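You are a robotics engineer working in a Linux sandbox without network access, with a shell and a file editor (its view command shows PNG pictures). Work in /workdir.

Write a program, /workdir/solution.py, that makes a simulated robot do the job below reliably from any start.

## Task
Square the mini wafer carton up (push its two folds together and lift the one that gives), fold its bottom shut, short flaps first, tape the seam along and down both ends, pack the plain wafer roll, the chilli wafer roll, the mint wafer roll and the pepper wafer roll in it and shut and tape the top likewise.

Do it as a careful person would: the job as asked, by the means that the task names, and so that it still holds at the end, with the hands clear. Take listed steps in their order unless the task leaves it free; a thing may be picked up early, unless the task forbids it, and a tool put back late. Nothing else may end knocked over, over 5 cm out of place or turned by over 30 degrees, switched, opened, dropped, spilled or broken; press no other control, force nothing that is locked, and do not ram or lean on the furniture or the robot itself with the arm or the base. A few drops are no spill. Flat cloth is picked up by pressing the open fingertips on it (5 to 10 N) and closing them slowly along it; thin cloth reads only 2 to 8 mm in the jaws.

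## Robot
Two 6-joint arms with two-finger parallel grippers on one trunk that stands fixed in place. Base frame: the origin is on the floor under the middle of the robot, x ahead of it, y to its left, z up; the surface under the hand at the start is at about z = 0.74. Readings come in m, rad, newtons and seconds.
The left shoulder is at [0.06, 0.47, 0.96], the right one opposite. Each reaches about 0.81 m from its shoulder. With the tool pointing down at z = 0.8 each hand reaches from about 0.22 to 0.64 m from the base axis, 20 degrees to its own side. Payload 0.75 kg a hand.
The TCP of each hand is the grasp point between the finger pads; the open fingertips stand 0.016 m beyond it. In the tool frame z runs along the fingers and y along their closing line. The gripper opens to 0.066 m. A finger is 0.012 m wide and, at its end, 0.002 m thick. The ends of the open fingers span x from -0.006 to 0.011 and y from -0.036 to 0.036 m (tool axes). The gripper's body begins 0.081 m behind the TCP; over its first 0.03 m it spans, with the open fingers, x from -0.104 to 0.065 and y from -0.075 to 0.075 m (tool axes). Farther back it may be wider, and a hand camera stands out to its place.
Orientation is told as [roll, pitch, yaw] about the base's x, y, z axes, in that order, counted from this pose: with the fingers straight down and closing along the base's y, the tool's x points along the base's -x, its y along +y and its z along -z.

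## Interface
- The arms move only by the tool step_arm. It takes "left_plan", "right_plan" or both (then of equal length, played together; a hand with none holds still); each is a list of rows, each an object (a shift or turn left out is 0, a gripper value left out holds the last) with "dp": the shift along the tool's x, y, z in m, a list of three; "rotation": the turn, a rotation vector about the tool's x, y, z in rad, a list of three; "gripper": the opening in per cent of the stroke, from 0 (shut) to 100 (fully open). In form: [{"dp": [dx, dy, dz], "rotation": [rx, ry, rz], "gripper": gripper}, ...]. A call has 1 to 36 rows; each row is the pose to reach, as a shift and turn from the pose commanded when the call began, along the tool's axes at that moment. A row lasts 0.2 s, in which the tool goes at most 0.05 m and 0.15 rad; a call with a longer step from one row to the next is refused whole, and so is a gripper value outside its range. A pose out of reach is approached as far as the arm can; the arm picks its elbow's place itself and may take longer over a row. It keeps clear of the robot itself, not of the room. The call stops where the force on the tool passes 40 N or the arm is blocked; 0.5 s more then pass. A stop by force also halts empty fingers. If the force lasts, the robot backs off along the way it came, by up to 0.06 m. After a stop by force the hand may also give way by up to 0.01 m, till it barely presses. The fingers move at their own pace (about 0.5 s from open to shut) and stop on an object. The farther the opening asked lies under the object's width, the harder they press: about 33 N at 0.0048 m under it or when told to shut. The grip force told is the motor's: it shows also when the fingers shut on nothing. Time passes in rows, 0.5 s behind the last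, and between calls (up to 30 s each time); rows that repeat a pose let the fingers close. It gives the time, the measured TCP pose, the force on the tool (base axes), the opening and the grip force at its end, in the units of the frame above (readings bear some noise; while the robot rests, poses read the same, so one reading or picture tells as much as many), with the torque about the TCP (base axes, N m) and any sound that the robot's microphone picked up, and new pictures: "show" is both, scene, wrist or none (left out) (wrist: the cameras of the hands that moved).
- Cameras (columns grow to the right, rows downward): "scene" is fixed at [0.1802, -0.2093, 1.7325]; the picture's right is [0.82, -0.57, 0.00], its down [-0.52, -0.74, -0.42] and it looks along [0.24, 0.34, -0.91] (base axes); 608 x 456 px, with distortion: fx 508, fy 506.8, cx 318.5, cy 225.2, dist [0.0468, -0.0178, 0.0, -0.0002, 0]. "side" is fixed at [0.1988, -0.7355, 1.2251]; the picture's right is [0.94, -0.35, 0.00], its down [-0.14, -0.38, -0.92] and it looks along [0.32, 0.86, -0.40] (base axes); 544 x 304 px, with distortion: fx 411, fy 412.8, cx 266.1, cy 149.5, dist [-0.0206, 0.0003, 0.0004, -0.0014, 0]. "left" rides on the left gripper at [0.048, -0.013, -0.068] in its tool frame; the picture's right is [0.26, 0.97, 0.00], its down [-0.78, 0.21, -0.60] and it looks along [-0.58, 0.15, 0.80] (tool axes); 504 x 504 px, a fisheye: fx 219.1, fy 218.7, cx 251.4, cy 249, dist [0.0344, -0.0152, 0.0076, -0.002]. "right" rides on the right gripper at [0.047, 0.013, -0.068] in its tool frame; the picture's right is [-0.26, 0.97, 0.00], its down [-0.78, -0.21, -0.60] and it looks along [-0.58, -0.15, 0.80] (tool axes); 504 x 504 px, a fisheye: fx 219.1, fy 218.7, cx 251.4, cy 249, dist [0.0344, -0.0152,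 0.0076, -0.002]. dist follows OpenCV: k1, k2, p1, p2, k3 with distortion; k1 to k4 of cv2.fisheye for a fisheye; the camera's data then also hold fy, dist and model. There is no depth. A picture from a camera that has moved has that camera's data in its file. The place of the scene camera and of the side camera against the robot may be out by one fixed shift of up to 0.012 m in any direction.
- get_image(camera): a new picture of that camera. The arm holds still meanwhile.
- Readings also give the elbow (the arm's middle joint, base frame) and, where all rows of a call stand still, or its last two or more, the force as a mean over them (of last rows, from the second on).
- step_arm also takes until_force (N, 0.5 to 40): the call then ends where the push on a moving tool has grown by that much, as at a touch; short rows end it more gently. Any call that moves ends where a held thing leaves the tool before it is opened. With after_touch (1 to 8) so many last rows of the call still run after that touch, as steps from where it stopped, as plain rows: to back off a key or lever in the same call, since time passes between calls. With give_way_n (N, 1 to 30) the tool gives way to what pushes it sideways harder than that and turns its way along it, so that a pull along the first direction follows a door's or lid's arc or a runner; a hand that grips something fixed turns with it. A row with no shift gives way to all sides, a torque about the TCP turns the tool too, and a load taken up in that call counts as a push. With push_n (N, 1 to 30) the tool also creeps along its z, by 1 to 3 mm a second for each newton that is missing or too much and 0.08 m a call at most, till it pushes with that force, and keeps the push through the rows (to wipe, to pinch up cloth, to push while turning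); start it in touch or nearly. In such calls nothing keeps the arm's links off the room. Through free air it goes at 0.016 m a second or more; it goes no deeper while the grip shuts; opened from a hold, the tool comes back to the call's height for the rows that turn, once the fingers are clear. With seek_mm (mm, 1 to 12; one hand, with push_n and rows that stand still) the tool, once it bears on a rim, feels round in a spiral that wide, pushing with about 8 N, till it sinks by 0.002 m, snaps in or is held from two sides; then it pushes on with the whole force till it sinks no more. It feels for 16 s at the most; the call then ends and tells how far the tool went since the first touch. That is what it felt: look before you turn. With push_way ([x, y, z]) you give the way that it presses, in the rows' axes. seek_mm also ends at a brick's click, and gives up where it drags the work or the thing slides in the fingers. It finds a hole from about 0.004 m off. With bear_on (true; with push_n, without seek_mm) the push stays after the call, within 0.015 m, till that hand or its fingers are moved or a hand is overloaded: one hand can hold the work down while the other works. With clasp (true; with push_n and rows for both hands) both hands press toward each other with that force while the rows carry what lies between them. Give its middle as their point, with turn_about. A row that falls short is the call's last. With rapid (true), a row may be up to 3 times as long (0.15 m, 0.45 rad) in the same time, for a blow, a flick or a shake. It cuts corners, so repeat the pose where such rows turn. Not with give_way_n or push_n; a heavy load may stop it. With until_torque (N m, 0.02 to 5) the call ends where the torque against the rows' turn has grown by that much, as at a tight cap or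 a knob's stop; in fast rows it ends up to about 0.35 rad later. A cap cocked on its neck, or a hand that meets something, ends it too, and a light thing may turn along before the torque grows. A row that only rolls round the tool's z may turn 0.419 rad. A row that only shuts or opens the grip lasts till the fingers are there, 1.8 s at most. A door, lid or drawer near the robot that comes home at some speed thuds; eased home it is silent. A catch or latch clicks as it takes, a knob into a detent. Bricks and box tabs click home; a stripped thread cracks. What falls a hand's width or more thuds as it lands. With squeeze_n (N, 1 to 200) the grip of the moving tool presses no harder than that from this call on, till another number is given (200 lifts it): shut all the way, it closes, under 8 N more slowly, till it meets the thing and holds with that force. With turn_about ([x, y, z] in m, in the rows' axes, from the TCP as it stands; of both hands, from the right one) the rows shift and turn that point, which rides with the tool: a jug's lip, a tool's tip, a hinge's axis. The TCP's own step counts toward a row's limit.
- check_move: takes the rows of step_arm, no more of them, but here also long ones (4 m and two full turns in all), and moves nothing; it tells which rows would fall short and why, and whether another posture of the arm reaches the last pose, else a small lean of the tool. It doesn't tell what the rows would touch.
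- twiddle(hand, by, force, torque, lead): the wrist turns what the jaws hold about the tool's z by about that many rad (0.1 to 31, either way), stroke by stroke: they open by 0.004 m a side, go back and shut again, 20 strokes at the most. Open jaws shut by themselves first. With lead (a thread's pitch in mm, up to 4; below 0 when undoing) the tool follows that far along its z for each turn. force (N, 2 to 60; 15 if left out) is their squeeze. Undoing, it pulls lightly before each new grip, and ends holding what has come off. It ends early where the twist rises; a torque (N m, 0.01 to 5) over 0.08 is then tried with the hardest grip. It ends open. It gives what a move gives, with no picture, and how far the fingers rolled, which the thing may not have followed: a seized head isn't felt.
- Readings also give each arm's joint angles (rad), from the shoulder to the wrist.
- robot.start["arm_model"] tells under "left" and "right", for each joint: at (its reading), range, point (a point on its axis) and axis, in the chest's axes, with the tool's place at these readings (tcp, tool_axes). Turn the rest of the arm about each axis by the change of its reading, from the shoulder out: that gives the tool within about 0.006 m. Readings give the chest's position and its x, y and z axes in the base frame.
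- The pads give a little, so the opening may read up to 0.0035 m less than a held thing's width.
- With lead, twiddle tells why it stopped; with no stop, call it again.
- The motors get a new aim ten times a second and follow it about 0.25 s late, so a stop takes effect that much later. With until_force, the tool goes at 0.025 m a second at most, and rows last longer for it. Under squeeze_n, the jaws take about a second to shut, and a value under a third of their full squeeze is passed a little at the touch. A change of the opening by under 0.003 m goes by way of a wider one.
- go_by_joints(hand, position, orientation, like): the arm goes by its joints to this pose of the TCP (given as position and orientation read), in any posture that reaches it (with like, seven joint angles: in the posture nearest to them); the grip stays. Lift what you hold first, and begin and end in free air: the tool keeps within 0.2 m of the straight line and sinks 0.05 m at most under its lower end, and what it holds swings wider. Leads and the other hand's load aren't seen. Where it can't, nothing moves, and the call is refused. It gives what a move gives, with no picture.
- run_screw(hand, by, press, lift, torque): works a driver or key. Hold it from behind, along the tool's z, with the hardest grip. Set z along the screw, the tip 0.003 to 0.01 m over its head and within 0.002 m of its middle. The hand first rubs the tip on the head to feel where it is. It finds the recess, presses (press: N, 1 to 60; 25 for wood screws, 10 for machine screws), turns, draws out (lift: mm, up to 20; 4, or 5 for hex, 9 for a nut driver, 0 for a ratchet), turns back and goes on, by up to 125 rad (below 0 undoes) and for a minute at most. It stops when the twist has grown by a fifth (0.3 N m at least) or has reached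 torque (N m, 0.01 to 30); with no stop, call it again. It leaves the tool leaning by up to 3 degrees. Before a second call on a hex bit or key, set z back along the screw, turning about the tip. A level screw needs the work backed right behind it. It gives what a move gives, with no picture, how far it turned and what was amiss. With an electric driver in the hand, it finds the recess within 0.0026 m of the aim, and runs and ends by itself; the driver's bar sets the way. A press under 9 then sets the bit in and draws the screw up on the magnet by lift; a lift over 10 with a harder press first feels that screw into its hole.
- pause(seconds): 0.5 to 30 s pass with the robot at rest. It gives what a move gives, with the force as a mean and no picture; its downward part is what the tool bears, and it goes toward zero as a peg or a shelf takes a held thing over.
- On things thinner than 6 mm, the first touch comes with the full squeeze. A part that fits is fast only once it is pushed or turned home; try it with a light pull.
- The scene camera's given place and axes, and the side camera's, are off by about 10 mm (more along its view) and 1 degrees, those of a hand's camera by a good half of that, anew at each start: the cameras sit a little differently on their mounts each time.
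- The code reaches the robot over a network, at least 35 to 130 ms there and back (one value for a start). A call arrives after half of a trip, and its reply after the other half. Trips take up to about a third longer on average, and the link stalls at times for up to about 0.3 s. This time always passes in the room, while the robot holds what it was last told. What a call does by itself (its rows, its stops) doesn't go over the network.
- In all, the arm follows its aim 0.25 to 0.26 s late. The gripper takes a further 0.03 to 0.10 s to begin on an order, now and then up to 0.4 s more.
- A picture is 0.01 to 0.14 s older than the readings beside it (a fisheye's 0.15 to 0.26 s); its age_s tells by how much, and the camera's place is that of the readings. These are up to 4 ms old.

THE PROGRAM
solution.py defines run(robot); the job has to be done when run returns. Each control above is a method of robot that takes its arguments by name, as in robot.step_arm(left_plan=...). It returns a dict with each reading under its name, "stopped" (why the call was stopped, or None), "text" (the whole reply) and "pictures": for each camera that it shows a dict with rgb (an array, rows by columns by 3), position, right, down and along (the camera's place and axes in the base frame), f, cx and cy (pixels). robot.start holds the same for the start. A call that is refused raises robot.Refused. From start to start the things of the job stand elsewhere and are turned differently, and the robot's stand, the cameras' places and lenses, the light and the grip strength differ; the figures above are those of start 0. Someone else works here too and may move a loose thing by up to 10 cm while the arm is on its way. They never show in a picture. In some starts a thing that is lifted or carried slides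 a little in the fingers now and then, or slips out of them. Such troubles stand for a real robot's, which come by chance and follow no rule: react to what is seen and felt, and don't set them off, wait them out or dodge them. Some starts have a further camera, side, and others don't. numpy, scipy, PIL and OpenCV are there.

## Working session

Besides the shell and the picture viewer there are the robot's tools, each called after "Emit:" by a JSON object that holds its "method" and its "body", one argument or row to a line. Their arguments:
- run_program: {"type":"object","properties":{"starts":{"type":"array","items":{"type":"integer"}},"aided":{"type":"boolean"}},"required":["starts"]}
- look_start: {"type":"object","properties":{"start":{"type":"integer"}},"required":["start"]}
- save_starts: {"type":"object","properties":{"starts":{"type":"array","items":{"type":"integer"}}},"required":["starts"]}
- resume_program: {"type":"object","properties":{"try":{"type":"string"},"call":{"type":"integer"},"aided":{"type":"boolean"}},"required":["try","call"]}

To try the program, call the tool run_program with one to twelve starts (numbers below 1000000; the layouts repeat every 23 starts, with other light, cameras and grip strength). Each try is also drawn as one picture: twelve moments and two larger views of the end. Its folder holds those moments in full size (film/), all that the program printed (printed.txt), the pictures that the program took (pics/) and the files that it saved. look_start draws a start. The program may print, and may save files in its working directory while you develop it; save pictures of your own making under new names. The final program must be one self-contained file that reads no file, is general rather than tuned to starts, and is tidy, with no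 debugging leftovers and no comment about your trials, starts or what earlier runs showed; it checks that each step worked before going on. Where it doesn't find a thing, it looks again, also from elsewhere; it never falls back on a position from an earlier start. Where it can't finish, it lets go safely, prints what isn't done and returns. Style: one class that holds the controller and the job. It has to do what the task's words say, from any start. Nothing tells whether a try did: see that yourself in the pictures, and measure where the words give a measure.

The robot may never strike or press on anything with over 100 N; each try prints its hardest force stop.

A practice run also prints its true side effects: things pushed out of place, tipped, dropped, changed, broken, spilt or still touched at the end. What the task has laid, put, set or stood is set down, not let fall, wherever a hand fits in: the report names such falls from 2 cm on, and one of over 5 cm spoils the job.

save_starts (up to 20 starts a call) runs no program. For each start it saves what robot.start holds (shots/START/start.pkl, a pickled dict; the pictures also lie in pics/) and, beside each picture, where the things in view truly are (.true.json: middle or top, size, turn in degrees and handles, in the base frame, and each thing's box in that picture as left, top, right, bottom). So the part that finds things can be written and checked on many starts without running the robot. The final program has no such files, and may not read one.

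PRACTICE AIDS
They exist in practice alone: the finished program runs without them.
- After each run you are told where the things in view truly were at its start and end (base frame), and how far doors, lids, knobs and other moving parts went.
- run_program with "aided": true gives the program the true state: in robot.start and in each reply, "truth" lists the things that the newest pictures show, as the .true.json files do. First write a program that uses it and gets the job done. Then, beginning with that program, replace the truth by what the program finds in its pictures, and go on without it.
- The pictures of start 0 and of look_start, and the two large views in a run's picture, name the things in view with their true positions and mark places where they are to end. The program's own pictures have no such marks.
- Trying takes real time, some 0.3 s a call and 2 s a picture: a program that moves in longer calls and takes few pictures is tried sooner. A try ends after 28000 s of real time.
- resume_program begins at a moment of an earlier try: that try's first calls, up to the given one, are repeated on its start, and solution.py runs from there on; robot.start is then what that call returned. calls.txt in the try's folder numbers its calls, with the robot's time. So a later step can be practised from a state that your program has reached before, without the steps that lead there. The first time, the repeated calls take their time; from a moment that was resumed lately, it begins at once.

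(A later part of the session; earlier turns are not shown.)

Emit:
{"method": "run_program", "body": {
  "starts": [92,47,48,49,50,51,52,53,58,62,66,1000]
}}

```text
start 92: the program ran to its end; ended at 1086 s after 508 calls; force stops 0; side effects: none; picture: runs/108_start92/film.png
truly, at the start (base frame, m): plain wafer roll middle [0.23, 0.271, 0.765], turned -89.0 degrees; mini wafer carton inside top [0.435, 0.072, 0.816], turned -104.0 degrees; chilli wafer roll middle [0.305, 0.28, 0.765], turned -93.0 degrees; mint wafer roll middle [0.423, 0.352, 0.765], turned -86.0 degrees; pepper wafer roll middle [0.518, 0.318, 0.765], turned -118.0 degrees; mini wafer carton back bottom flap middle [0.358, -0.058, 0.751], turned to 0.0 degrees (shut 90.0, open 0.0); mini wafer carton front bottom flap middle [0.393, 0.083, 0.742], turned to 0.0 degrees (shut 90.0, open 0.0); mini wafer carton right bottom flap middle [0.35, -0.105, 0.744], turned to -0.0 degrees (shut 90.0, open 0.0); mini wafer carton left bottom flap middle [0.409, 0.128, 0.748], turned to 0.0 degrees (shut 90.0, open 0.0); mini wafer carton back wall middle [0.433, -0.077, 0.751], turned to 178.0 degrees (shut 90.0, open 0.0); mini wafer carton right wall middle [0.421, -0.123, 0.744], turned to 2.0 degrees (shut 90.0, open 0.0); mini wafer carton left wall middle [0.48, 0.11, 0.748], turned to 2.0 degrees (shut 90.0, open 0.0); mini wafer carton back top flap middle [0.508, -0.096, 0.751], turned to 0.0 degrees (shut 90.0, open 0.0); mini wafer carton front top flap middle [0.544, 0.044, 0.742], turned to 0.0 degrees (shut 90.0, open 0.0); mini wafer carton right top flap middle [0.492, -0.141, 0.744], turned to -0.0 degrees (shut 90.0, open 0.0); mini wafer carton left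 top flap middle [0.552, 0.092, 0.748], turned to 0.0 degrees (shut 90.0, open 0.0)
truly, at the end (base frame, m): mini wafer carton middle [0.459, -0.035, 0.782], turned -89.0 degrees; plain wafer roll middle [0.387, 0.057, 0.772], turned 2.0 degrees; mini wafer carton inside top [0.384, -0.036, 0.748], turned -89.0 degrees; chilli wafer roll middle [0.387, -0.132, 0.772], turned -177.0 degrees; mint wafer roll middle [0.385, -0.074, 0.769], turned -178.0 degrees; pepper wafer roll middle [0.385, -0.007, 0.769], turned 180.0 degrees; red tape gun middle [0.389, -0.328, 0.769], turned 10.0 degrees; mini wafer carton right wall middle [0.386, -0.16, 0.782], turned to 88.5 degrees (shut 90.0, open 0.0); mini wafer carton right top flap middle [0.385, -0.123, 0.819], turned to 89.9 degrees (shut 90.0, open 0.0); mini wafer carton right bottom flap middle [0.384, -0.123, 0.745], turned to 89.7 degrees (shut 90.0, open 0.0); mini wafer carton left wall middle [0.383, 0.084, 0.782], turned to 88.5 degrees (shut 90.0, open 0.0); mini wafer carton back top flap middle [0.347, -0.04, 0.823], turned to 90.0 degrees (shut 90.0, open 0.0); mini wafer carton left top flap middle [0.384, 0.047, 0.819], turned to 89.9 degrees (shut 90.0, open 0.0)
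truly, parts that move: mini wafer carton back bottom flap turns from 90 (shut) to 0 (open) degrees: 0 at the start, -1.5 to 90.3 on the way, 90 at the end; mini wafer carton front bottom flap turns from 90 (shut) to 0 (open) degrees: 0 at the start, -1.5 to 90.3 on the way, 90 at the end; mini wafer carton right bottom flap turns from 90 (shut) to 0 (open) degrees: -0 at the start, -0 to 106.6 on the way, 89.7 at the end; mini wafer carton left bottom flap turns from 90 (shut) to 0 (open) degrees: 0 at the start, 0 to 106.9 on the way, 89.7 at the end; mini wafer carton back wall turns from 90 (shut) to 0 (open) degrees: 178 at the start, 45 to 178 on the way, 91.5 at the end; mini wafer carton right wall turns from 90 (shut) to 0 (open) degrees: 2 at the start, 2 to 135 on the way, 88.5 at the end; mini wafer carton left wall turns from 90 (shut) to 0 (open) degrees: 2 at the start, 2 to 135 on the way, 88.5 at the end; mini wafer carton back top flap turns from 90 (shut) to 0 (open) degrees: 0 at the start, -2.6 to 90.3 on the way, 90 at the end
Trouble while trying to pack the plain roll: the hand does not get down round the plain roll.
The carton is packed and taped.

start 47: the program ran to its end; ended at 977 s after 456 calls; force stops 0; side effects: none; picture: runs/108_start47/film.png
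truly, at the start (base frame, m): mini wafer carton middle [0.432, 0.033, 0.742], turned -88.0 degrees; plain wafer roll middle [0.285, 0.288, 0.765], turned -98.0 degrees; mini wafer carton inside top [0.398, 0.031, 0.816], turned -88.0 degrees; chilli wafer roll middle [0.394, 0.282, 0.765], turned -91.0 degrees; mint wafer roll middle [0.472, 0.322, 0.765], turned -102.0 degrees; pepper wafer roll middle [0.559, 0.294, 0.765], turned -103.0 degrees; mini wafer carton front bottom flap middle [0.355, 0.03, 0.742], turned to 0.0 degrees (shut 90.0, open 0.0); mini wafer carton left bottom flap middle [0.357, 0.077, 0.748], turned to 0.0 degrees (shut 90.0, open 0.0); mini wafer carton back bottom flap middle [0.36, -0.115, 0.751], turned to 0.0 degrees (shut 90.0, open 0.0); mini wafer carton left wall middle [0.431, 0.08, 0.748], turned to 2.0 degrees (shut 90.0, open 0.0); mini wafer carton back wall middle [0.438, -0.112, 0.751], turned to 178.0 degrees (shut 90.0, open 0.0); mini wafer carton left top flap middle [0.504, 0.083, 0.748], turned to 0.0 degrees (shut 90.0, open 0.0); mini wafer carton front top flap middle [0.51, 0.035, 0.742], turned to 0.0 degrees (shut 90.0, open 0.0); mini wafer carton back top flap middle [0.515, -0.109, 0.751], turned to 0.0 degrees (shut 90.0, open 0.0); red tape gun middle [0.434, -0.326, 0.769], turned 10.0 degrees
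truly, at the end (base frame, m): mini wafer carton middle [0.456, -0.035, 0.782], turned -88.0 degrees; plain wafer roll middle [0.38, 0.056, 0.772], turned -177.0 degrees; mini wafer carton inside top [0.382, -0.038, 0.748], turned -88.0 degrees; chilli wafer roll middle [0.39, -0.128, 0.772], turned 178.0 degrees; mint wafer roll middle [0.384, -0.073, 0.769], turned -177.0 degrees; pepper wafer roll middle [0.381, -0.014, 0.769], turned -174.0 degrees; red tape gun middle [0.437, -0.328, 0.769], turned 9.0 degrees; mini wafer carton right wall middle [0.387, -0.16, 0.782], turned to 89.7 degrees (shut 90.0, open 0.0); mini wafer carton right top flap middle [0.386, -0.123, 0.819], turned to 89.9 degrees (shut 90.0, open 0.0); mini wafer carton left wall middle [0.377, 0.083, 0.782], turned to 89.7 degrees (shut 90.0, open 0.0); mini wafer carton back top flap middle [0.345, -0.04, 0.823], turned to 90.0 degrees (shut 90.0, open 0.0); mini wafer carton left top flap middle [0.378, 0.046, 0.819], turned to 89.9 degrees (shut 90.0, open 0.0)
truly, parts that move: mini wafer carton front bottom flap turns from 90 (shut) to 0 (open) degrees: 0 at the start, 0 to 90.3 on the way, 90 at the end; mini wafer carton left bottom flap turns from 90 (shut) to 0 (open) degrees: 0 at the start, 0 to 106.9 on the way, 89.7 at the end; mini wafer carton back bottom flap turns from 90 (shut) to 0 (open) degrees: 0 at the start, 0 to 90.3 on the way, 90 at the end; mini wafer carton left wall turns from 90 (shut) to 0 (open) degrees: 2 at the start, 2 to 135 on the way, 89.7 at the end; mini wafer carton back wall turns from 90 (shut) to 0 (open) degrees: 178 at the start, 45 to 178 on the way, 90.3 at the end; mini wafer carton left top flap turns from 90 (shut) to 0 (open) degrees: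 0 at the start, 0 to 107.1 on the way, 89.9 at the end; mini wafer carton front top flap turns from 90 (shut) to 0 (open) degrees: 0 at the start, -1.2 to 90.3 on the way, 90.3 at the end; mini wafer carton back top flap turns from 90 (shut) to 0 (open) degrees: 0 at the start, -3.1 to 90.3 on the way, 90 at the end
Trouble while trying to fold the long top flaps: stopped in row 14 (right hand): the held thing left the tool; the commanded pose is now the measured one.
The carton is packed and taped.

start 48: the program ran to its end; ended at 937 s after 434 calls; force stops 0; side effects: none; picture: runs/108_start48/film.png
truly, at the start (base frame, m): mini wafer carton middle [0.383, 0.056, 0.742], turned -93.0 degrees; plain wafer roll middle [0.294, 0.248, 0.765], turned -81.0 degrees; mini wafer carton inside top [0.348, 0.058, 0.816], turned -93.0 degrees; chilli wafer roll middle [0.374, 0.277, 0.765], turned -94.0 degrees; mint wafer roll middle [0.474, 0.311, 0.765], turned -102.0 degrees; pepper wafer roll middle [0.571, 0.319, 0.765], turned -104.0 degrees; mini wafer carton front bottom flap middle [0.305, 0.06, 0.742], turned to 0.0 degrees (shut 90.0, open 0.0); mini wafer carton back bottom flap middle [0.299, -0.085, 0.751], turned to 0.0 degrees (shut 90.0, open 0.0); mini wafer carton left bottom flap middle [0.311, 0.107, 0.748], turned to 0.0 degrees (shut 90.0, open 0.0); mini wafer carton left wall middle [0.385, 0.104, 0.748], turned to 2.0 degrees (shut 90.0, open 0.0); mini wafer carton back wall middle [0.376, -0.089, 0.751], turned to 178.0 degrees (shut 90.0, open 0.0); mini wafer carton front top flap middle [0.46, 0.052, 0.742], turned to 0.0 degrees (shut 90.0, open 0.0); mini wafer carton left top flap middle [0.459,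 0.1, 0.748], turned to 0.0 degrees (shut 90.0, open 0.0); mini wafer carton back top flap middle [0.454, -0.092, 0.751], turned to 0.0 degrees (shut 90.0, open 0.0); carton leaflet middle [0.708, 0.032, 0.873], turned -90.0 degrees
truly, at the end (base frame, m): mini wafer carton middle [0.455, -0.034, 0.782], turned -88.0 degrees; plain wafer roll middle [0.383, 0.053, 0.772], turned -175.0 degrees; mini wafer carton inside top [0.381, -0.037, 0.748], turned -88.0 degrees; chilli wafer roll middle [0.39, -0.132, 0.772], turned -178.0 degrees; mint wafer roll middle [0.38, -0.008, 0.769], turned -176.0 degrees; pepper wafer roll middle [0.385, -0.069, 0.769], turned -176.0 degrees; red tape gun middle [0.443, -0.379, 0.769], turned 7.0 degrees; mini wafer carton right wall middle [0.385, -0.159, 0.782], turned to 89.6 degrees (shut 90.0, open 0.0); mini wafer carton right top flap middle [0.383, -0.122, 0.819], turned to 89.9 degrees (shut 90.0, open 0.0); mini wafer carton left wall middle [0.377, 0.085, 0.782], turned to 89.6 degrees (shut 90.0, open 0.0); mini wafer carton left top flap middle [0.378, 0.048, 0.819], turned to 89.9 degrees (shut 90.0, open 0.0); mini wafer carton back top flap middle [0.343, -0.039, 0.823], turned to 90.0 degrees (shut 90.0, open 0.0)
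truly, parts that move: mini wafer carton front bottom flap turns from 90 (shut) to 0 (open) degrees: 0 at the start, 0 to 90.3 on the way, 90 at the end; mini wafer carton back bottom flap turns from 90 (shut) to 0 (open) degrees: 0 at the start, 0 to 90.3 on the way, 90 at the end; mini wafer carton left bottom flap turns from 90 (shut) to 0 (open) degrees: 0 at the start, 0 to 107.4 on the way, 89.7 at the end; mini wafer carton left wall turns from 90 (shut) to 0 (open) degrees: 2 at the start, 2 to 135 on the way, 89.6 at the end; mini wafer carton back wall turns from 90 (shut) to 0 (open) degrees: 178 at the start, 45 to 178 on the way, 90.4 at the end; mini wafer carton front top flap turns from 90 (shut) to 0 (open) degrees: 0 at the start, -1.7 to 90.3 on the way, 90.3 at the end; mini wafer carton left top flap turns from 90 (shut) to 0 (open) degrees: 0 at the start, 0 to 107.1 on the way, 89.9 at the end; mini wafer carton back top flap turns from 90 (shut) to 0 (open) degrees: 0 at the start, -2.1 to 90.3 on the way, 90 at the end
Trouble while trying to tape the bottom: stopped in row 16 (right hand): the held thing left the tool; the commanded pose is now the measured one.
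The carton is packed and taped.

start 49: the program ran to its end; ended at 654 s after 329 calls; force stops 0; side effects: none; picture: runs/108_start49/film.png
truly, at the start (base frame, m): mini wafer carton middle [0.481, 0.055, 0.742], turned -95.0 degrees; plain wafer roll middle [0.289, 0.295, 0.765], turned -76.0 degrees; mini wafer carton inside top [0.447, 0.059, 0.816], turned -95.0 degrees; chilli wafer roll middle [0.374, 0.261, 0.765], turned -87.0 degrees; mint wafer roll middle [0.463, 0.295, 0.765], turned -96.0 degrees; pepper wafer roll middle [0.549, 0.288, 0.765], turned -95.0 degrees; mini wafer carton front bottom flap middle [0.404, 0.062, 0.742], turned to 0.0 degrees (shut 90.0, open 0.0); mini wafer carton back bottom flap middle [0.391, -0.082, 0.751], turned to 0.0 degrees (shut 90.0, open 0.0); mini wafer carton left bottom flap middle [0.412, 0.109, 0.748], turned to 0.0 degrees (shut 90.0, open 0.0); mini wafer carton right bottom flap middle [0.391, -0.13, 0.744], turned to -0.0 degrees (shut 90.0, open 0.0); mini wafer carton back wall middle [0.468, -0.089, 0.751], turned to 178.0 degrees (shut 90.0, open 0.0); mini wafer carton left wall middle [0.485, 0.103, 0.748], turned to 2.0 degrees (shut 90.0, open 0.0); mini wafer carton right wall middle [0.464, -0.136, 0.744], turned to 2.0 degrees (shut 90.0, open 0.0); mini wafer carton front top flap middle [0.558, 0.049, 0.742], turned to 0.0 degrees (shut 90.0, open 0.0); mini wafer carton back top flap middle [0.545, -0.096, 0.751], turned to 0.0 degrees (shut 90.0, open 0.0); mini wafer carton left top flap middle [0.559, 0.096, 0.748], turned to 0.0 degrees (shut 90.0, open 0.0)
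truly, at the end (base frame, m): mini wafer carton middle [0.451, -0.059, 0.782], turned -95.0 degrees; plain wafer roll middle [0.384, 0.017, 0.772], turned -176.0 degrees; mini wafer carton inside top [0.377, -0.053, 0.748], turned -95.0 degrees; chilli wafer roll middle [0.376, -0.119, 0.772], turned 173.0 degrees; mint wafer roll middle [0.415, -0.053, 0.792], turned 166.0 degrees; pepper wafer roll middle [0.549, 0.288, 0.765], turned -95.0 degrees; mini wafer carton right top flap middle [0.367, -0.176, 0.856], turned to -0.0 degrees (shut 90.0, open 0.0); red tape gun middle [0.443, -0.389, 0.769], turned -2.0 degrees; mini wafer carton right wall middle [0.367, -0.176, 0.782], turned to 89.1 degrees (shut 90.0, open 0.0); mini wafer carton left top flap middle [0.387, 0.067, 0.856], turned to 0.0 degrees (shut 90.0, open 0.0); mini wafer carton back top flap middle [0.303, -0.05, 0.86], turned to 0.2 degrees (shut 90.0, open 0.0); mini wafer carton right bottom flap middle [0.37, -0.139, 0.745], turned to 89.7 degrees (shut 90.0, open 0.0); mini wafer carton front top flap middle [0.438, -0.058, 0.858], turned to 20.3 degrees (shut 90.0, open 0.0)
truly, parts that move: mini wafer carton front bottom flap turns from 90 (shut) to 0 (open) degrees: 0 at the start, 0 to 90.3 on the way, 90 at the end; mini wafer carton back bottom flap turns from 90 (shut) to 0 (open) degrees: 0 at the start, 0 to 90.3 on the way, 90 at the end; mini wafer carton left bottom flap turns from 90 (shut) to 0 (open) degrees: 0 at the start, 0 to 107.1 on the way, 89.7 at the end; mini wafer carton right bottom flap turns from 90 (shut) to 0 (open) degrees: -0 at the start, -0 to 106.2 on the way, 89.7 at the end; mini wafer carton back wall turns from 90 (shut) to 0 (open) degrees: 178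 at the start, 46 to 178 on the way, 90.9 at the end; mini wafer carton left wall turns from 90 (shut) to 0 (open) degrees: 2 at the start, 2 to 134 on the way, 89.1 at the end; mini wafer carton right wall turns from 90 (shut) to 0 (open) degrees: 2 at the start, 2 to 134 on the way, 89.1 at the end; mini wafer carton front top flap turns from 90 (shut) to 0 (open) degrees: 0 at the start, -1 to 55.1 on the way, 20.3 at the end
Trouble while trying to pack the mint roll: the mint roll is out of reach.
Trouble while trying to pack the mint roll: the left arm does not reach [ 0.405 -0.058  0.95 ].
Trouble while trying to pack the mint roll: the left arm does not reach [ 0.405 -0.058  0.95 ].
Trouble while trying to pack the mint roll: the left arm does not reach [ 0.405 -0.058  0.95 ].
Trouble while trying to pack the mint roll: the left arm does not reach [ 0.405 -0.058  0.95 ].
Trouble while trying to pack the mint roll: the left arm does not reach [ 0.405 -0.058  0.95 ].
Not done: pack the mint roll, pack the pepper roll, fold the short top flaps, fold the long top flaps, tape the top.

start 50: the program ran to its end; ended at 925 s after 437 calls; force stops 0; side effects: none; picture: runs/108_start50/film.png
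truly, at the start (base frame, m): mini wafer carton middle [0.409, 0.062, 0.742], turned -86.0 degrees; plain wafer roll middle [0.289, 0.249, 0.765], turned -86.0 degrees; mini wafer carton inside top [0.374, 0.06, 0.816], turned -86.0 degrees; chilli wafer roll middle [0.374, 0.285, 0.765], turned -81.0 degrees; mint wafer roll middle [0.456, 0.307, 0.765], turned -95.0 degrees; pepper wafer roll middle [0.575, 0.256, 0.765], turned -118.0 degrees; mini wafer carton back bottom flap middle [0.341, -0.088, 0.751], turned to 0.0 degrees (shut 90.0, open 0.0); mini wafer carton front bottom flap middle [0.331, 0.057, 0.742], turned to 0.0 degrees (shut 90.0, open 0.0); mini wafer carton back wall middle [0.418, -0.083, 0.751], turned to 178.0 degrees (shut 90.0, open 0.0); mini wafer carton left bottom flap middle [0.332, 0.105, 0.748], turned to 0.0 degrees (shut 90.0, open 0.0); mini wafer carton left wall middle [0.406, 0.109, 0.748], turned to 2.0 degrees (shut 90.0, open 0.0); mini wafer carton back top flap middle [0.496, -0.078, 0.751], turned to 0.0 degrees (shut 90.0, open 0.0); mini wafer carton front top flap middle [0.486, 0.067, 0.742], turned to 0.0 degrees (shut 90.0, open 0.0); mini wafer carton left top flap middle [0.479, 0.114, 0.748], turned to 0.0 degrees (shut 90.0, open 0.0); carton leaflet middle [0.748, -0.096, 0.873], turned -97.0 degrees; red tape gun middle [0.434, -0.376, 0.769], turned 10.0 degrees
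truly, at the end (base frame, m): mini wafer carton middle [0.453, -0.036, 0.782], turned -88.0 degrees; plain wafer roll middle [0.377, 0.055, 0.772], turned -178.0 degrees; mini wafer carton inside top [0.379, -0.038, 0.748], turned -88.0 degrees; chilli wafer roll middle [0.384, -0.129, 0.772], turned 179.0 degrees; mint wafer roll middle [0.381, -0.074, 0.769], turned -178.0 degrees; pepper wafer roll middle [0.382, -0.013, 0.769], turned -175.0 degrees; red tape gun middle [0.443, -0.388, 0.769], turned -1.0 degrees; mini wafer carton right wall middle [0.383, -0.161, 0.782], turned to 89.5 degrees (shut 90.0, open 0.0); mini wafer carton right top flap middle [0.382, -0.124, 0.819], turned to 90.0 degrees (shut 90.0, open 0.0); mini wafer carton left wall middle [0.375, 0.083, 0.782], turned to 89.5 degrees (shut 90.0, open 0.0); mini wafer carton back top flap middle [0.342, -0.041, 0.823], turned to 90.0 degrees (shut 90.0, open 0.0); mini wafer carton left top flap middle [0.377, 0.046, 0.819], turned to 90.0 degrees (shut 90.0, open 0.0)
truly, parts that move: mini wafer carton back bottom flap turns from 90 (shut) to 0 (open) degrees: 0 at the start, 0 to 90.3 on the way, 90 at the end; mini wafer carton front bottom flap turns from 90 (shut) to 0 (open) degrees: 0 at the start, 0 to 90.3 on the way, 90 at the end; mini wafer carton back wall turns from 90 (shut) to 0 (open) degrees: 178 at the start, 45 to 178 on the way, 90.5 at the end; mini wafer carton left bottom flap turns from 90 (shut) to 0 (open) degrees: 0 at the start, 0 to 106.6 on the way, 89.7 at the end; mini wafer carton left wall turns from 90 (shut) to 0 (open) degrees: 2 at the start, 2 to 135 on the way, 89.5 at the end; mini wafer carton back top flap turns from 90 (shut) to 0 (open) degrees: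 0 at the start, -2.2 to 90.3 on the way, 90 at the end; mini wafer carton front top flap turns from 90 (shut) to 0 (open) degrees: 0 at the start, -1.6 to 90.3 on the way, 90.3 at the end; mini wafer carton left top flap turns from 90 (shut) to 0 (open) degrees: 0 at the start, 0 to 106.9 on the way, 90 at the end
Trouble while trying to fold the long top flaps: stopped in row 14 (right hand): the held thing left the tool; the commanded pose is now the measured one.
The carton is packed and taped.

start 51: the program ran to its end; ended at 1018 s after 473 calls; force stops 0; side effects: none; picture: runs/108_start51/film.png
truly, at the start (base frame, m): mini wafer carton middle [0.28, 0.056, 0.742], turned -79.0 degrees; plain wafer roll middle [0.25, 0.296, 0.765], turned -82.0 degrees; mini wafer carton inside top [0.246, 0.049, 0.816], turned -79.0 degrees; chilli wafer roll middle [0.336, 0.269, 0.765], turned -85.0 degrees; mint wafer roll middle [0.425, 0.275, 0.765], turned -80.0 degrees; pepper wafer roll middle [0.524, 0.305, 0.765], turned -82.0 degrees; mini wafer carton left wall middle [0.27, 0.102, 0.748], turned to 2.0 degrees (shut 90.0, open 0.0); mini wafer carton front top flap middle [0.356, 0.071, 0.742], turned to 0.0 degrees (shut 90.0, open 0.0); mini wafer carton front bottom flap middle [0.204, 0.04, 0.742], turned to 0.0 degrees (shut 90.0, open 0.0); mini wafer carton left top flap middle [0.343, 0.117, 0.748], turned to 0.0 degrees (shut 90.0, open 0.0); mini wafer carton left bottom flap middle [0.198, 0.088, 0.748], turned to 0.0 degrees (shut 90.0, open 0.0); mini wafer carton back wall middle [0.308, -0.087, 0.751], turned to 178.0 degrees (shut 90.0, open 0.0); mini wafer carton back top flap middle [0.385, -0.071, 0.751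], turned to 0.0 degrees (shut 90.0, open 0.0); mini wafer carton back bottom flap middle [0.232, -0.102, 0.751], turned to 0.0 degrees (shut 90.0, open 0.0); red tape gun middle [0.384, -0.376, 0.769], turned 10.0 degrees
truly, at the end (base frame, m): mini wafer carton middle [0.449, -0.031, 0.782], turned -87.0 degrees; plain wafer roll middle [0.373, 0.058, 0.772], turned -176.0 degrees; mini wafer carton inside top [0.375, -0.035, 0.748], turned -87.0 degrees; chilli wafer roll middle [0.382, -0.129, 0.772], turned -177.0 degrees; mint wafer roll middle [0.378, -0.002, 0.769], turned -177.0 degrees; pepper wafer roll middle [0.379, -0.066, 0.769], turned -175.0 degrees; red tape gun middle [0.397, -0.385, 0.769], turned 4.0 degrees; mini wafer carton right wall middle [0.381, -0.156, 0.782], turned to 89.7 degrees (shut 90.0, open 0.0); mini wafer carton right top flap middle [0.379, -0.12, 0.819], turned to 89.9 degrees (shut 90.0, open 0.0); mini wafer carton left wall middle [0.369, 0.087, 0.782], turned to 89.7 degrees (shut 90.0, open 0.0); mini wafer carton back top flap middle [0.338, -0.037, 0.823], turned to 90.0 degrees (shut 90.0, open 0.0); mini wafer carton left top flap middle [0.371, 0.05, 0.819], turned to 89.9 degrees (shut 90.0, open 0.0)
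truly, parts that move: mini wafer carton left wall turns from 90 (shut) to 0 (open) degrees: 2 at the start, 2 to 135 on the way, 89.7 at the end; mini wafer carton front top flap turns from 90 (shut) to 0 (open) degrees: 0 at the start, -1.4 to 90.3 on the way, 90.2 at the end; mini wafer carton front bottom flap turns from 90 (shut) to 0 (open) degrees: 0 at the start, -0.1 to 90.3 on the way, 90 at the end; mini wafer carton left top flap turns from 90 (shut) to 0 (open) degrees: 0 at the start, 0 to 107.4 on the way, 89.9 at the end; mini wafer carton left bottom flap turns from 90 (shut) to 0 (open) degrees: 0 at the start, 0 to 107.2 on the way, 89.7 at the end; mini wafer carton back wall turns from 90 (shut) to 0 (open) degrees: 178 at the start, 45 to 178 on the way, 90.3 at the end; mini wafer carton back top flap turns from 90 (shut) to 0 (open) degrees: 0 at the start, -1.1 to 90.3 on the way, 90 at the end; mini wafer carton back bottom flap turns from 90 (shut) to 0 (open) degrees: 0 at the start, -0.1 to 90.3 on the way, 90 at the end
Trouble while trying to fold the long top flaps: stopped in row 14 (right hand): the held thing left the tool; the commanded pose is now the measured one.
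Trouble while trying to tape the top: the right arm does not reach [0.126 0.087 0.931].
The carton is packed and taped.

start 52: the program ran to its end; ended at 866 s after 396 calls; force stops 0; side effects: none; picture: runs/108_start52/film.png
truly, at the start (base frame, m): mini wafer carton middle [0.478, 0.049, 0.742], turned -107.0 degrees; plain wafer roll middle [0.341, 0.245, 0.765], turned -95.0 degrees; mini wafer carton inside top [0.445, 0.059, 0.816], turned -107.0 degrees; chilli wafer roll middle [0.451, 0.276, 0.765], turned -87.0 degrees; mint wafer roll middle [0.522, 0.27, 0.765], turned -89.0 degrees; pepper wafer roll middle [0.626, 0.236, 0.765], turned -108.0 degrees; mini wafer carton back bottom flap middle [0.361, -0.066, 0.751], turned to 0.0 degrees (shut 90.0, open 0.0); mini wafer carton back wall middle [0.435, -0.089, 0.751], turned to 178.0 degrees (shut 90.0, open 0.0); mini wafer carton right bottom flap middle [0.351, -0.113, 0.744], turned to -0.0 degrees (shut 90.0, open 0.0); mini wafer carton front bottom flap middle [0.404, 0.072, 0.742], turned to 0.0 degrees (shut 90.0, open 0.0); mini wafer carton right wall middle [0.421, -0.135, 0.744], turned to 2.0 degrees (shut 90.0, open 0.0); mini wafer carton left bottom flap middle [0.422, 0.116, 0.748], turned to 0.0 degrees (shut 90.0, open 0.0); mini wafer carton back top flap middle [0.509, -0.112, 0.751], turned to 0.0 degrees (shut 90.0, open 0.0); mini wafer carton left wall middle [0.492, 0.095, 0.748], turned to 2.0 degrees (shut 90.0, open 0.0); mini wafer carton right top flap middle [0.491, -0.157, 0.744], turned to -0.0 degrees (shut 90.0, open 0.0); mini wafer carton front top flap middle [0.552, 0.026, 0.742], turned to 0.0 degrees (shut 90.0, open 0.0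)
truly, at the end (base frame, m): mini wafer carton middle [0.453, -0.036, 0.782], turned -89.0 degrees; plain wafer roll middle [0.378, 0.056, 0.772], turned -177.0 degrees; mini wafer carton inside top [0.379, -0.037, 0.748], turned -89.0 degrees; chilli wafer roll middle [0.388, -0.132, 0.772], turned -178.0 degrees; mint wafer roll middle [0.381, -0.005, 0.769], turned -177.0 degrees; pepper wafer roll middle [0.383, -0.069, 0.769], turned -175.0 degrees; red tape gun middle [0.495, -0.391, 0.769], turned -1.0 degrees; mini wafer carton right wall middle [0.382, -0.16, 0.782], turned to 89.7 degrees (shut 90.0, open 0.0); mini wafer carton right top flap middle [0.381, -0.123, 0.819], turned to 89.9 degrees (shut 90.0, open 0.0); mini wafer carton right bottom flap middle [0.381, -0.123, 0.745], turned to 89.7 degrees (shut 90.0, open 0.0); mini wafer carton left wall middle [0.376, 0.084, 0.782], turned to 89.7 degrees (shut 90.0, open 0.0); mini wafer carton left top flap middle [0.377, 0.047, 0.819], turned to 89.9 degrees (shut 90.0, open 0.0); mini wafer carton back top flap middle [0.342, -0.039, 0.823], turned to 90.0 degrees (shut 90.0, open 0.0)
truly, parts that move: mini wafer carton back bottom flap turns from 90 (shut) to 0 (open) degrees: 0 at the start, 0 to 90.3 on the way, 90 at the end; mini wafer carton back wall turns from 90 (shut) to 0 (open) degrees: 178 at the start, 45 to 178 on the way, 90.3 at the end; mini wafer carton right bottom flap turns from 90 (shut) to 0 (open) degrees: -0 at the start, -0 to 106.2 on the way, 89.7 at the end; mini wafer carton front bottom flap turns from 90 (shut) to 0 (open) degrees: 0 at the start, 0 to 90.3 on the way, 90 at the end; mini wafer carton right wall turns from 90 (shut) to 0 (open) degrees: 2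 at the start, 2 to 135 on the way, 89.7 at the end; mini wafer carton left bottom flap turns from 90 (shut) to 0 (open) degrees: 0 at the start, 0 to 106.9 on the way, 89.7 at the end; mini wafer carton back top flap turns from 90 (shut) to 0 (open) degrees: 0 at the start, -0.5 to 90.3 on the way, 90 at the end; mini wafer carton left wall turns from 90 (shut) to 0 (open) degrees: 2 at the start, 2 to 135 on the way, 89.7 at the end
The carton is packed and taped.

start 53: the program ran to its end; ended at 1031 s after 494 calls; force stops 0; side effects: none; picture: runs/108_start53/film.png
truly, at the start (base frame, m): mini wafer carton middle [0.365, 0.032, 0.742], turned -90.0 degrees; plain wafer roll middle [0.25, 0.27, 0.765], turned -88.0 degrees; mini wafer carton inside top [0.33, 0.032, 0.816], turned -90.0 degrees; chilli wafer roll middle [0.336, 0.262, 0.765], turned -93.0 degrees; mint wafer roll middle [0.422, 0.27, 0.765], turned -89.0 degrees; pepper wafer roll middle [0.508, 0.262, 0.765], turned -92.0 degrees; mini wafer carton front bottom flap middle [0.287, 0.032, 0.742], turned to 0.0 degrees (shut 90.0, open 0.0); mini wafer carton back bottom flap middle [0.287, -0.112, 0.751], turned to 0.0 degrees (shut 90.0, open 0.0); mini wafer carton left bottom flap middle [0.291, 0.08, 0.748], turned to 0.0 degrees (shut 90.0, open 0.0); mini wafer carton back wall middle [0.365, -0.112, 0.751], turned to 178.0 degrees (shut 90.0, open 0.0); mini wafer carton left wall middle [0.365, 0.08, 0.748], turned to 2.0 degrees (shut 90.0, open 0.0); mini wafer carton front top flap middle [0.443, 0.032, 0.742], turned to 0.0 degrees (shut 90.0, open 0.0); mini wafer carton back top flap middle [0.443, -0.112, 0.751], turned to 0.0 degrees (shut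 90.0, open 0.0); mini wafer carton left top flap middle [0.439, 0.08, 0.748], turned to 0.0 degrees (shut 90.0, open 0.0)
truly, at the end (base frame, m): mini wafer carton middle [0.446, -0.037, 0.782], turned -88.0 degrees; plain wafer roll middle [0.37, 0.054, 0.772], turned -178.0 degrees; mini wafer carton inside top [0.372, -0.039, 0.748], turned -88.0 degrees; chilli wafer roll middle [0.378, -0.134, 0.772], turned -178.0 degrees; mint wafer roll middle [0.371, -0.075, 0.769], turned -178.0 degrees; pepper wafer roll middle [0.37, -0.016, 0.769], turned -175.0 degrees; red tape gun middle [0.406, -0.393, 0.769], turned -1.0 degrees; mini wafer carton right wall middle [0.376, -0.162, 0.782], turned to 89.6 degrees (shut 90.0, open 0.0); mini wafer carton right top flap middle [0.374, -0.125, 0.819], turned to 89.9 degrees (shut 90.0, open 0.0); mini wafer carton left wall middle [0.368, 0.082, 0.782], turned to 89.6 degrees (shut 90.0, open 0.0); mini wafer carton left top flap middle [0.369, 0.045, 0.819], turned to 89.9 degrees (shut 90.0, open 0.0); mini wafer carton back top flap middle [0.334, -0.041, 0.823], turned to 89.9 degrees (shut 90.0, open 0.0)
truly, parts that move: mini wafer carton front bottom flap turns from 90 (shut) to 0 (open) degrees: 0 at the start, 0 to 90.3 on the way, 90 at the end; mini wafer carton back bottom flap turns from 90 (shut) to 0 (open) degrees: 0 at the start, 0 to 90.3 on the way, 90 at the end; mini wafer carton left bottom flap turns from 90 (shut) to 0 (open) degrees: 0 at the start, 0 to 107.1 on the way, 89.7 at the end; mini wafer carton back wall turns from 90 (shut) to 0 (open) degrees: 178 at the start, 45 to 178 on the way, 90.4 at the end; mini wafer carton left wall turns from 90 (shut) to 0 (open) degrees: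 2 at the start, 2 to 135 on the way, 89.6 at the end; mini wafer carton front top flap turns from 90 (shut) to 0 (open) degrees: 0 at the start, -1.8 to 90.3 on the way, 90.3 at the end; mini wafer carton back top flap turns from 90 (shut) to 0 (open) degrees: 0 at the start, -1.4 to 90.3 on the way, 89.9 at the end; mini wafer carton left top flap turns from 90 (shut) to 0 (open) degrees: 0 at the start, 0 to 107 on the way, 89.9 at the end
Trouble while trying to square the carton up: the fold does not give.
Trouble while trying to tape the bottom: stopped in row 9 (right hand): the held thing left the tool; the commanded pose is now the measured one.
Trouble while trying to pack the plain roll: the plain roll is not in the hand.
The carton is packed and taped.

start 58: the program ran to its end; ended at 959 s after 438 calls; force stops 0; side effects: none; picture: runs/108_start58/film.png
truly, at the start (base frame, m): mini wafer carton middle [0.365, 0.032, 0.742], turned -90.0 degrees; plain wafer roll middle [0.25, 0.27, 0.765], turned -88.0 degrees; mini wafer carton inside top [0.33, 0.032, 0.816], turned -90.0 degrees; chilli wafer roll middle [0.336, 0.262, 0.765], turned -93.0 degrees; mint wafer roll middle [0.422, 0.27, 0.765], turned -89.0 degrees; pepper wafer roll middle [0.508, 0.262, 0.765], turned -92.0 degrees; mini wafer carton front bottom flap middle [0.287, 0.032, 0.742], turned to 0.0 degrees (shut 90.0, open 0.0); mini wafer carton left bottom flap middle [0.291, 0.08, 0.748], turned to 0.0 degrees (shut 90.0, open 0.0); mini wafer carton back bottom flap middle [0.287, -0.112, 0.751], turned to 0.0 degrees (shut 90.0, open 0.0); mini wafer carton left wall middle [0.365, 0.08, 0.748], turned to 2.0 degrees (shut 90.0, open 0.0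); mini wafer carton back wall middle [0.365, -0.112, 0.751], turned to 178.0 degrees (shut 90.0, open 0.0); mini wafer carton right bottom flap middle [0.291, -0.16, 0.744], turned to -0.0 degrees (shut 90.0, open 0.0); mini wafer carton front top flap middle [0.443, 0.032, 0.742], turned to 0.0 degrees (shut 90.0, open 0.0); mini wafer carton left top flap middle [0.439, 0.08, 0.748], turned to 0.0 degrees (shut 90.0, open 0.0); mini wafer carton right wall middle [0.365, -0.16, 0.744], turned to 2.0 degrees (shut 90.0, open 0.0); mini wafer carton back top flap middle [0.443, -0.112, 0.751], turned to 0.0 degrees (shut 90.0, open 0.0)
truly, at the end (base frame, m): mini wafer carton middle [0.455, -0.035, 0.782], turned -88.0 degrees; plain wafer roll middle [0.379, 0.057, 0.772], turned -178.0 degrees; mini wafer carton inside top [0.381, -0.038, 0.748], turned -88.0 degrees; chilli wafer roll middle [0.39, -0.133, 0.772], turned -178.0 degrees; mint wafer roll middle [0.378, -0.008, 0.769], turned -177.0 degrees; pepper wafer roll middle [0.379, -0.068, 0.769], turned 3.0 degrees; red tape gun middle [0.393, -0.388, 0.769], turned 0.0 degrees; mini wafer carton right wall middle [0.385, -0.16, 0.782], turned to 89.9 degrees (shut 90.0, open 0.0); mini wafer carton right top flap middle [0.384, -0.123, 0.819], turned to 89.9 degrees (shut 90.0, open 0.0); mini wafer carton right bottom flap middle [0.384, -0.123, 0.745], turned to 89.7 degrees (shut 90.0, open 0.0); mini wafer carton left wall middle [0.376, 0.084, 0.782], turned to 89.9 degrees (shut 90.0, open 0.0); mini wafer carton back top flap middle [0.343, -0.04, 0.823], turned to 90.0 degrees (shut 90.0, open 0.0); mini wafer carton left top flap middle [0.377, 0.047, 0.819], turned to 89.9 degrees (shut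 90.0, open 0.0)
truly, parts that move: mini wafer carton front bottom flap turns from 90 (shut) to 0 (open) degrees: 0 at the start, 0 to 90.3 on the way, 90 at the end; mini wafer carton left bottom flap turns from 90 (shut) to 0 (open) degrees: 0 at the start, 0 to 107.3 on the way, 89.7 at the end; mini wafer carton back bottom flap turns from 90 (shut) to 0 (open) degrees: 0 at the start, 0 to 90.3 on the way, 90 at the end; mini wafer carton left wall turns from 90 (shut) to 0 (open) degrees: 2 at the start, 2 to 135 on the way, 89.9 at the end; mini wafer carton back wall turns from 90 (shut) to 0 (open) degrees: 178 at the start, 45 to 178 on the way, 90.1 at the end; mini wafer carton right bottom flap turns from 90 (shut) to 0 (open) degrees: -0 at the start, -0 to 105.6 on the way, 89.7 at the end; mini wafer carton front top flap turns from 90 (shut) to 0 (open) degrees: 0 at the start, -2.1 to 90.3 on the way, 90.3 at the end; mini wafer carton left top flap turns from 90 (shut) to 0 (open) degrees: 0 at the start, 0 to 106.9 on the way, 89.9 at the end
Trouble while trying to pack the pepper roll: the pepper roll is not in the hand.
The carton is packed and taped.

start 62: the program ran to its end; ended at 1430 s after 657 calls; force stops 0; side effects: none; picture: runs/108_start62/film.png
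truly, at the start (base frame, m): mini wafer carton middle [0.365, 0.032, 0.742], turned -90.0 degrees; plain wafer roll middle [0.25, 0.27, 0.765], turned -88.0 degrees; mini wafer carton inside top [0.33, 0.032, 0.816], turned -90.0 degrees; chilli wafer roll middle [0.336, 0.262, 0.765], turned -93.0 degrees; mint wafer roll middle [0.422, 0.27, 0.765], turned -89.0 degrees; pepper wafer roll middle [0.508, 0.262, 0.765], turned -92.0 degrees; mini wafer carton front bottom flap middle [0.287, 0.032, 0.742], turned to 0.0 degrees (shut 90.0, open 0.0); mini wafer carton left bottom flap middle [0.291, 0.08, 0.748], turned to 0.0 degrees (shut 90.0, open 0.0); mini wafer carton left wall middle [0.365, 0.08, 0.748], turned to 2.0 degrees (shut 90.0, open 0.0); mini wafer carton back bottom flap middle [0.287, -0.112, 0.751], turned to 0.0 degrees (shut 90.0, open 0.0); mini wafer carton back wall middle [0.365, -0.112, 0.751], turned to 178.0 degrees (shut 90.0, open 0.0); mini wafer carton front top flap middle [0.443, 0.032, 0.742], turned to 0.0 degrees (shut 90.0, open 0.0); mini wafer carton left top flap middle [0.439, 0.08, 0.748], turned to 0.0 degrees (shut 90.0, open 0.0); mini wafer carton back top flap middle [0.443, -0.112, 0.751], turned to 0.0 degrees (shut 90.0, open 0.0); red tape gun middle [0.384, -0.376, 0.769], turned 10.0 degrees
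truly, at the end (base frame, m): mini wafer carton middle [0.451, -0.033, 0.782], turned -88.0 degrees; plain wafer roll middle [0.375, 0.059, 0.772], turned -178.0 degrees; mini wafer carton inside top [0.377, -0.035, 0.748], turned -88.0 degrees; chilli wafer roll middle [0.387, -0.127, 0.772], turned -180.0 degrees; mint wafer roll middle [0.379, -0.07, 0.769], turned -179.0 degrees; pepper wafer roll middle [0.379, -0.002, 0.769], turned -178.0 degrees; red tape gun middle [0.396, -0.381, 0.769], turned 4.0 degrees; mini wafer carton right wall middle [0.38, -0.158, 0.782], turned to 89.4 degrees (shut 90.0, open 0.0); mini wafer carton right top flap middle [0.379, -0.121, 0.819], turned to 89.9 degrees (shut 90.0, open 0.0); mini wafer carton left wall middle [0.373, 0.086, 0.782], turned to 89.4 degrees (shut 90.0, open 0.0); mini wafer carton back top flap middle [0.34, -0.038, 0.823], turned to 90.0 degrees (shut 90.0, open 0.0); mini wafer carton left top flap middle [0.375, 0.049, 0.819], turned to 89.9 degrees (shut 90.0, open 0.0)
truly, parts that move: mini wafer carton front bottom flap turns from 90 (shut) to 0 (open) degrees: 0 at the start, 0 to 90.3 on the way, 90 at the end; mini wafer carton left bottom flap turns from 90 (shut) to 0 (open) degrees: 0 at the start, 0 to 106.8 on the way, 89.7 at the end; mini wafer carton left wall turns from 90 (shut) to 0 (open) degrees: 2 at the start, 2 to 135 on the way, 89.4 at the end; mini wafer carton back bottom flap turns from 90 (shut) to 0 (open) degrees: 0 at the start, 0 to 90.3 on the way, 89.9 at the end; mini wafer carton back wall turns from 90 (shut) to 0 (open) degrees: 178 at the start, 45 to 178 on the way, 90.6 at the end; mini wafer carton front top flap turns from 90 (shut) to 0 (open) degrees: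 0 at the start, -1.3 to 90.3 on the way, 90.2 at the end; mini wafer carton left top flap turns from 90 (shut) to 0 (open) degrees: 0 at the start, 0 to 106.8 on the way, 89.9 at the end; mini wafer carton back top flap turns from 90 (shut) to 0 (open) degrees: 0 at the start, -2.3 to 90.3 on the way, 90 at the end
The carton is packed and taped.

start 66: the program ran to its end; ended at 860 s after 400 calls; force stops 0; side effects: none; picture: runs/108_start66/film.png
truly, at the start (base frame, m): mini wafer carton middle [0.365, 0.032, 0.742], turned -90.0 degrees; plain wafer roll middle [0.25, 0.27, 0.765], turned -88.0 degrees; mini wafer carton inside top [0.33, 0.032, 0.816], turned -90.0 degrees; chilli wafer roll middle [0.336, 0.262, 0.765], turned -93.0 degrees; mint wafer roll middle [0.422, 0.27, 0.765], turned -89.0 degrees; pepper wafer roll middle [0.508, 0.262, 0.765], turned -92.0 degrees; mini wafer carton front bottom flap middle [0.287, 0.032, 0.742], turned to 0.0 degrees (shut 90.0, open 0.0); mini wafer carton left bottom flap middle [0.291, 0.08, 0.748], turned to 0.0 degrees (shut 90.0, open 0.0); mini wafer carton left wall middle [0.365, 0.08, 0.748], turned to 2.0 degrees (shut 90.0, open 0.0); mini wafer carton back bottom flap middle [0.287, -0.112, 0.751], turned to 0.0 degrees (shut 90.0, open 0.0); mini wafer carton back wall middle [0.365, -0.112, 0.751], turned to 178.0 degrees (shut 90.0, open 0.0); mini wafer carton front top flap middle [0.443, 0.032, 0.742], turned to 0.0 degrees (shut 90.0, open 0.0); mini wafer carton left top flap middle [0.439, 0.08, 0.748], turned to 0.0 degrees (shut 90.0, open 0.0); mini wafer carton back top flap middle [0.443, -0.112, 0.751], turned to 0.0 degrees (shut 90.0, open 0.0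); red tape gun middle [0.384, -0.376, 0.769], turned 10.0 degrees
truly, at the end (base frame, m): mini wafer carton middle [0.457, -0.032, 0.782], turned -89.0 degrees; plain wafer roll middle [0.382, 0.06, 0.772], turned -177.0 degrees; mini wafer carton inside top [0.383, -0.034, 0.748], turned -89.0 degrees; chilli wafer roll middle [0.385, -0.12, 0.772], turned -177.0 degrees; mint wafer roll middle [0.378, -0.07, 0.769], turned -177.0 degrees; pepper wafer roll middle [0.38, -0.008, 0.769], turned -175.0 degrees; red tape gun middle [0.395, -0.382, 0.769], turned 3.0 degrees; mini wafer carton right wall middle [0.385, -0.157, 0.782], turned to 88.7 degrees (shut 90.0, open 0.0); mini wafer carton right top flap middle [0.384, -0.12, 0.819], turned to 89.9 degrees (shut 90.0, open 0.0); mini wafer carton left wall middle [0.38, 0.087, 0.782], turned to 88.7 degrees (shut 90.0, open 0.0); mini wafer carton back top flap middle [0.345, -0.038, 0.823], turned to 90.0 degrees (shut 90.0, open 0.0); mini wafer carton left top flap middle [0.381, 0.05, 0.819], turned to 89.9 degrees (shut 90.0, open 0.0)
truly, parts that move: mini wafer carton front bottom flap turns from 90 (shut) to 0 (open) degrees: 0 at the start, 0 to 90.3 on the way, 90 at the end; mini wafer carton left bottom flap turns from 90 (shut) to 0 (open) degrees: 0 at the start, 0 to 107.1 on the way, 89.7 at the end; mini wafer carton left wall turns from 90 (shut) to 0 (open) degrees: 2 at the start, 2 to 135 on the way, 88.7 at the end; mini wafer carton back bottom flap turns from 90 (shut) to 0 (open) degrees: 0 at the start, 0 to 90.3 on the way, 90 at the end; mini wafer carton back wall turns from 90 (shut) to 0 (open) degrees: 178 at the start, 45 to 178 on the way, 91.3 at the end; mini wafer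 carton front top flap turns from 90 (shut) to 0 (open) degrees: 0 at the start, -1.9 to 90.3 on the way, 90.3 at the end; mini wafer carton left top flap turns from 90 (shut) to 0 (open) degrees: 0 at the start, 0 to 106.4 on the way, 89.9 at the end; mini wafer carton back top flap turns from 90 (shut) to 0 (open) degrees: 0 at the start, -3.3 to 90.3 on the way, 90 at the end
The carton is packed and taped.

start 1000: the program ran to its end; ended at 1056 s after 495 calls; force stops 0; side effects: none; picture: runs/108_start1000/film.png
truly, at the start (base frame, m): mini wafer carton middle [0.365, 0.032, 0.742], turned -90.0 degrees; plain wafer roll middle [0.25, 0.27, 0.765], turned -88.0 degrees; mini wafer carton inside top [0.33, 0.032, 0.816], turned -90.0 degrees; chilli wafer roll middle [0.336, 0.262, 0.765], turned -93.0 degrees; mint wafer roll middle [0.422, 0.27, 0.765], turned -89.0 degrees; pepper wafer roll middle [0.508, 0.262, 0.765], turned -92.0 degrees; mini wafer carton front bottom flap middle [0.287, 0.032, 0.742], turned to 0.0 degrees (shut 90.0, open 0.0); mini wafer carton left bottom flap middle [0.291, 0.08, 0.748], turned to 0.0 degrees (shut 90.0, open 0.0); mini wafer carton back bottom flap middle [0.287, -0.112, 0.751], turned to 0.0 degrees (shut 90.0, open 0.0); mini wafer carton left wall middle [0.365, 0.08, 0.748], turned to 2.0 degrees (shut 90.0, open 0.0); mini wafer carton back wall middle [0.365, -0.112, 0.751], turned to 178.0 degrees (shut 90.0, open 0.0); mini wafer carton right bottom flap middle [0.291, -0.16, 0.744], turned to -0.0 degrees (shut 90.0, open 0.0); mini wafer carton front top flap middle [0.443, 0.032, 0.742], turned to 0.0 degrees (shut 90.0, open 0.0); mini wafer carton right wall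 middle [0.365, -0.16, 0.744], turned to 2.0 degrees (shut 90.0, open 0.0); mini wafer carton left top flap middle [0.439, 0.08, 0.748], turned to 0.0 degrees (shut 90.0, open 0.0); mini wafer carton back top flap middle [0.443, -0.112, 0.751], turned to 0.0 degrees (shut 90.0, open 0.0)
truly, at the end (base frame, m): mini wafer carton middle [0.443, -0.039, 0.782], turned -88.0 degrees; plain wafer roll middle [0.371, 0.053, 0.772], turned -178.0 degrees; mini wafer carton inside top [0.369, -0.041, 0.748], turned -88.0 degrees; chilli wafer roll middle [0.378, -0.136, 0.772], turned -178.0 degrees; mint wafer roll middle [0.37, -0.005, 0.769], turned -178.0 degrees; pepper wafer roll middle [0.371, -0.071, 0.769], turned -175.0 degrees; red tape gun middle [0.391, -0.384, 0.769], turned 8.0 degrees; mini wafer carton right wall middle [0.372, -0.163, 0.782], turned to 89.9 degrees (shut 90.0, open 0.0); mini wafer carton right top flap middle [0.371, -0.126, 0.819], turned to 89.9 degrees (shut 90.0, open 0.0); mini wafer carton right bottom flap middle [0.371, -0.126, 0.745], turned to 89.7 degrees (shut 90.0, open 0.0); mini wafer carton left wall middle [0.365, 0.08, 0.782], turned to 89.9 degrees (shut 90.0, open 0.0); mini wafer carton back top flap middle [0.332, -0.042, 0.823], turned to 90.0 degrees (shut 90.0, open 0.0); mini wafer carton left top flap middle [0.367, 0.044, 0.819], turned to 89.9 degrees (shut 90.0, open 0.0)
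truly, parts that move: mini wafer carton front bottom flap turns from 90 (shut) to 0 (open) degrees: 0 at the start, 0 to 90.3 on the way, 90 at the end; mini wafer carton left bottom flap turns from 90 (shut) to 0 (open) degrees: 0 at the start, 0 to 107.4 on the way, 89.7 at the end; mini wafer carton back bottom flap turns from 90 (shut) to 0 (open) degrees: 0 at the start, 0 to 90.3 on the way, 90 at the end; mini wafer carton left wall turns from 90 (shut) to 0 (open) degrees: 2 at the start, 2 to 135 on the way, 89.9 at the end; mini wafer carton back wall turns from 90 (shut) to 0 (open) degrees: 178 at the start, 45 to 178 on the way, 90.1 at the end; mini wafer carton right bottom flap turns from 90 (shut) to 0 (open) degrees: -0 at the start, -0 to 106.2 on the way, 89.7 at the end; mini wafer carton front top flap turns from 90 (shut) to 0 (open) degrees: 0 at the start, -2.3 to 90.3 on the way, 90.3 at the end; mini wafer carton right wall turns from 90 (shut) to 0 (open) degrees: 2 at the start, 2 to 135 on the way, 89.9 at the end
Trouble while trying to fold the long bottom flaps: stopped in row 15 (right hand): the held thing left the tool; the commanded pose is now the measured one.
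The carton is packed and taped.
```

```bash
cd /workdir; cp solution.py /workdir/dev/solution_108.py; ls runs/108_start49 runs/108_start49/pics | head -20; tail -75 runs/108_start49/calls.txt | cut -c1-200
```

```text
runs/108_start49:
calls.txt
film
film.png
pics
printed.txt
solution.py

runs/108_start49/pics:
000_left.json
000_left.png
000_right.json
000_right.png
000_scene.json
000_scene.png
000_side.json
000_side.png
006_left.json
006_left.png
010_left.json
255 555.8 s step_arm
256 557.4 s step_arm
257 559.3 s step_arm
258 562.1 s step_arm
259 563.1 s step_arm
260 563.1 s get_image
261 564.7 s step_arm
262 564.7 s get_image
263 564.8 s check_move
264 568.9 s step_arm
265 568.9 s get_image
266 572.2 s step_arm
267 572.2 s get_image
268 574.0 s step_arm
269 574.1 s get_image
270 576.1 s step_arm
271 576.2 s get_image
272 577.8 s step_arm
273 577.8 s get_image
274 577.9 s check_move
275 581.5 s step_arm
276 581.6 s get_image
277 585.4 s step_arm
278 585.5 s get_image
279 586.7 s step_arm
280 587.7 s step_arm
281 588.8 s step_arm
282 589.8 s step_arm
283 593.0 s step_arm
284 595.2 s step_arm
285 597.6 s step_arm
286 597.6 s get_image
287 597.7 s get_image
288 599.3 s step_arm
289 600.3 s step_arm
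290 601.4 s step_arm
291 602.4 s step_arm
292 604.4 s step_arm
293 606.5 s step_arm
294 609.1 s step_arm
295 609.2 s get_image
296 609.2 s get_image
297 610.8 s step_arm
298 611.8 s step_arm
299 613.0 s step_arm
300 613.9 s step_arm
301 616.3 s step_arm
302 618.2 s step_arm
303 620.9 s step_arm
304 620.9 s get_image
305 621.0 s get_image
306 622.6 s step_arm
307 623.6 s step_arm
308 624.7 s step_arm
309 625.7 s step_arm
310 628.2 s step_arm
311 630.1 s step_arm
312 632.7 s step_arm
313 632.8 s get_image
314 632.9 s get_image
315 634.4 s step_arm
316 635.5 s step_arm
317 636.6 s step_arm
318 637.5 s step_arm
319 639.9 s step_arm
320 641.9 s step_arm
321 644.5 s step_arm
322 644.5 s get_image
323 644.6 s get_image
324 646.2 s step_arm
325 647.2 s step_arm
326 648.3 s step_arm
327 649.3 s step_arm
328 651.6 s step_arm
329 653.7 s step_arm
```

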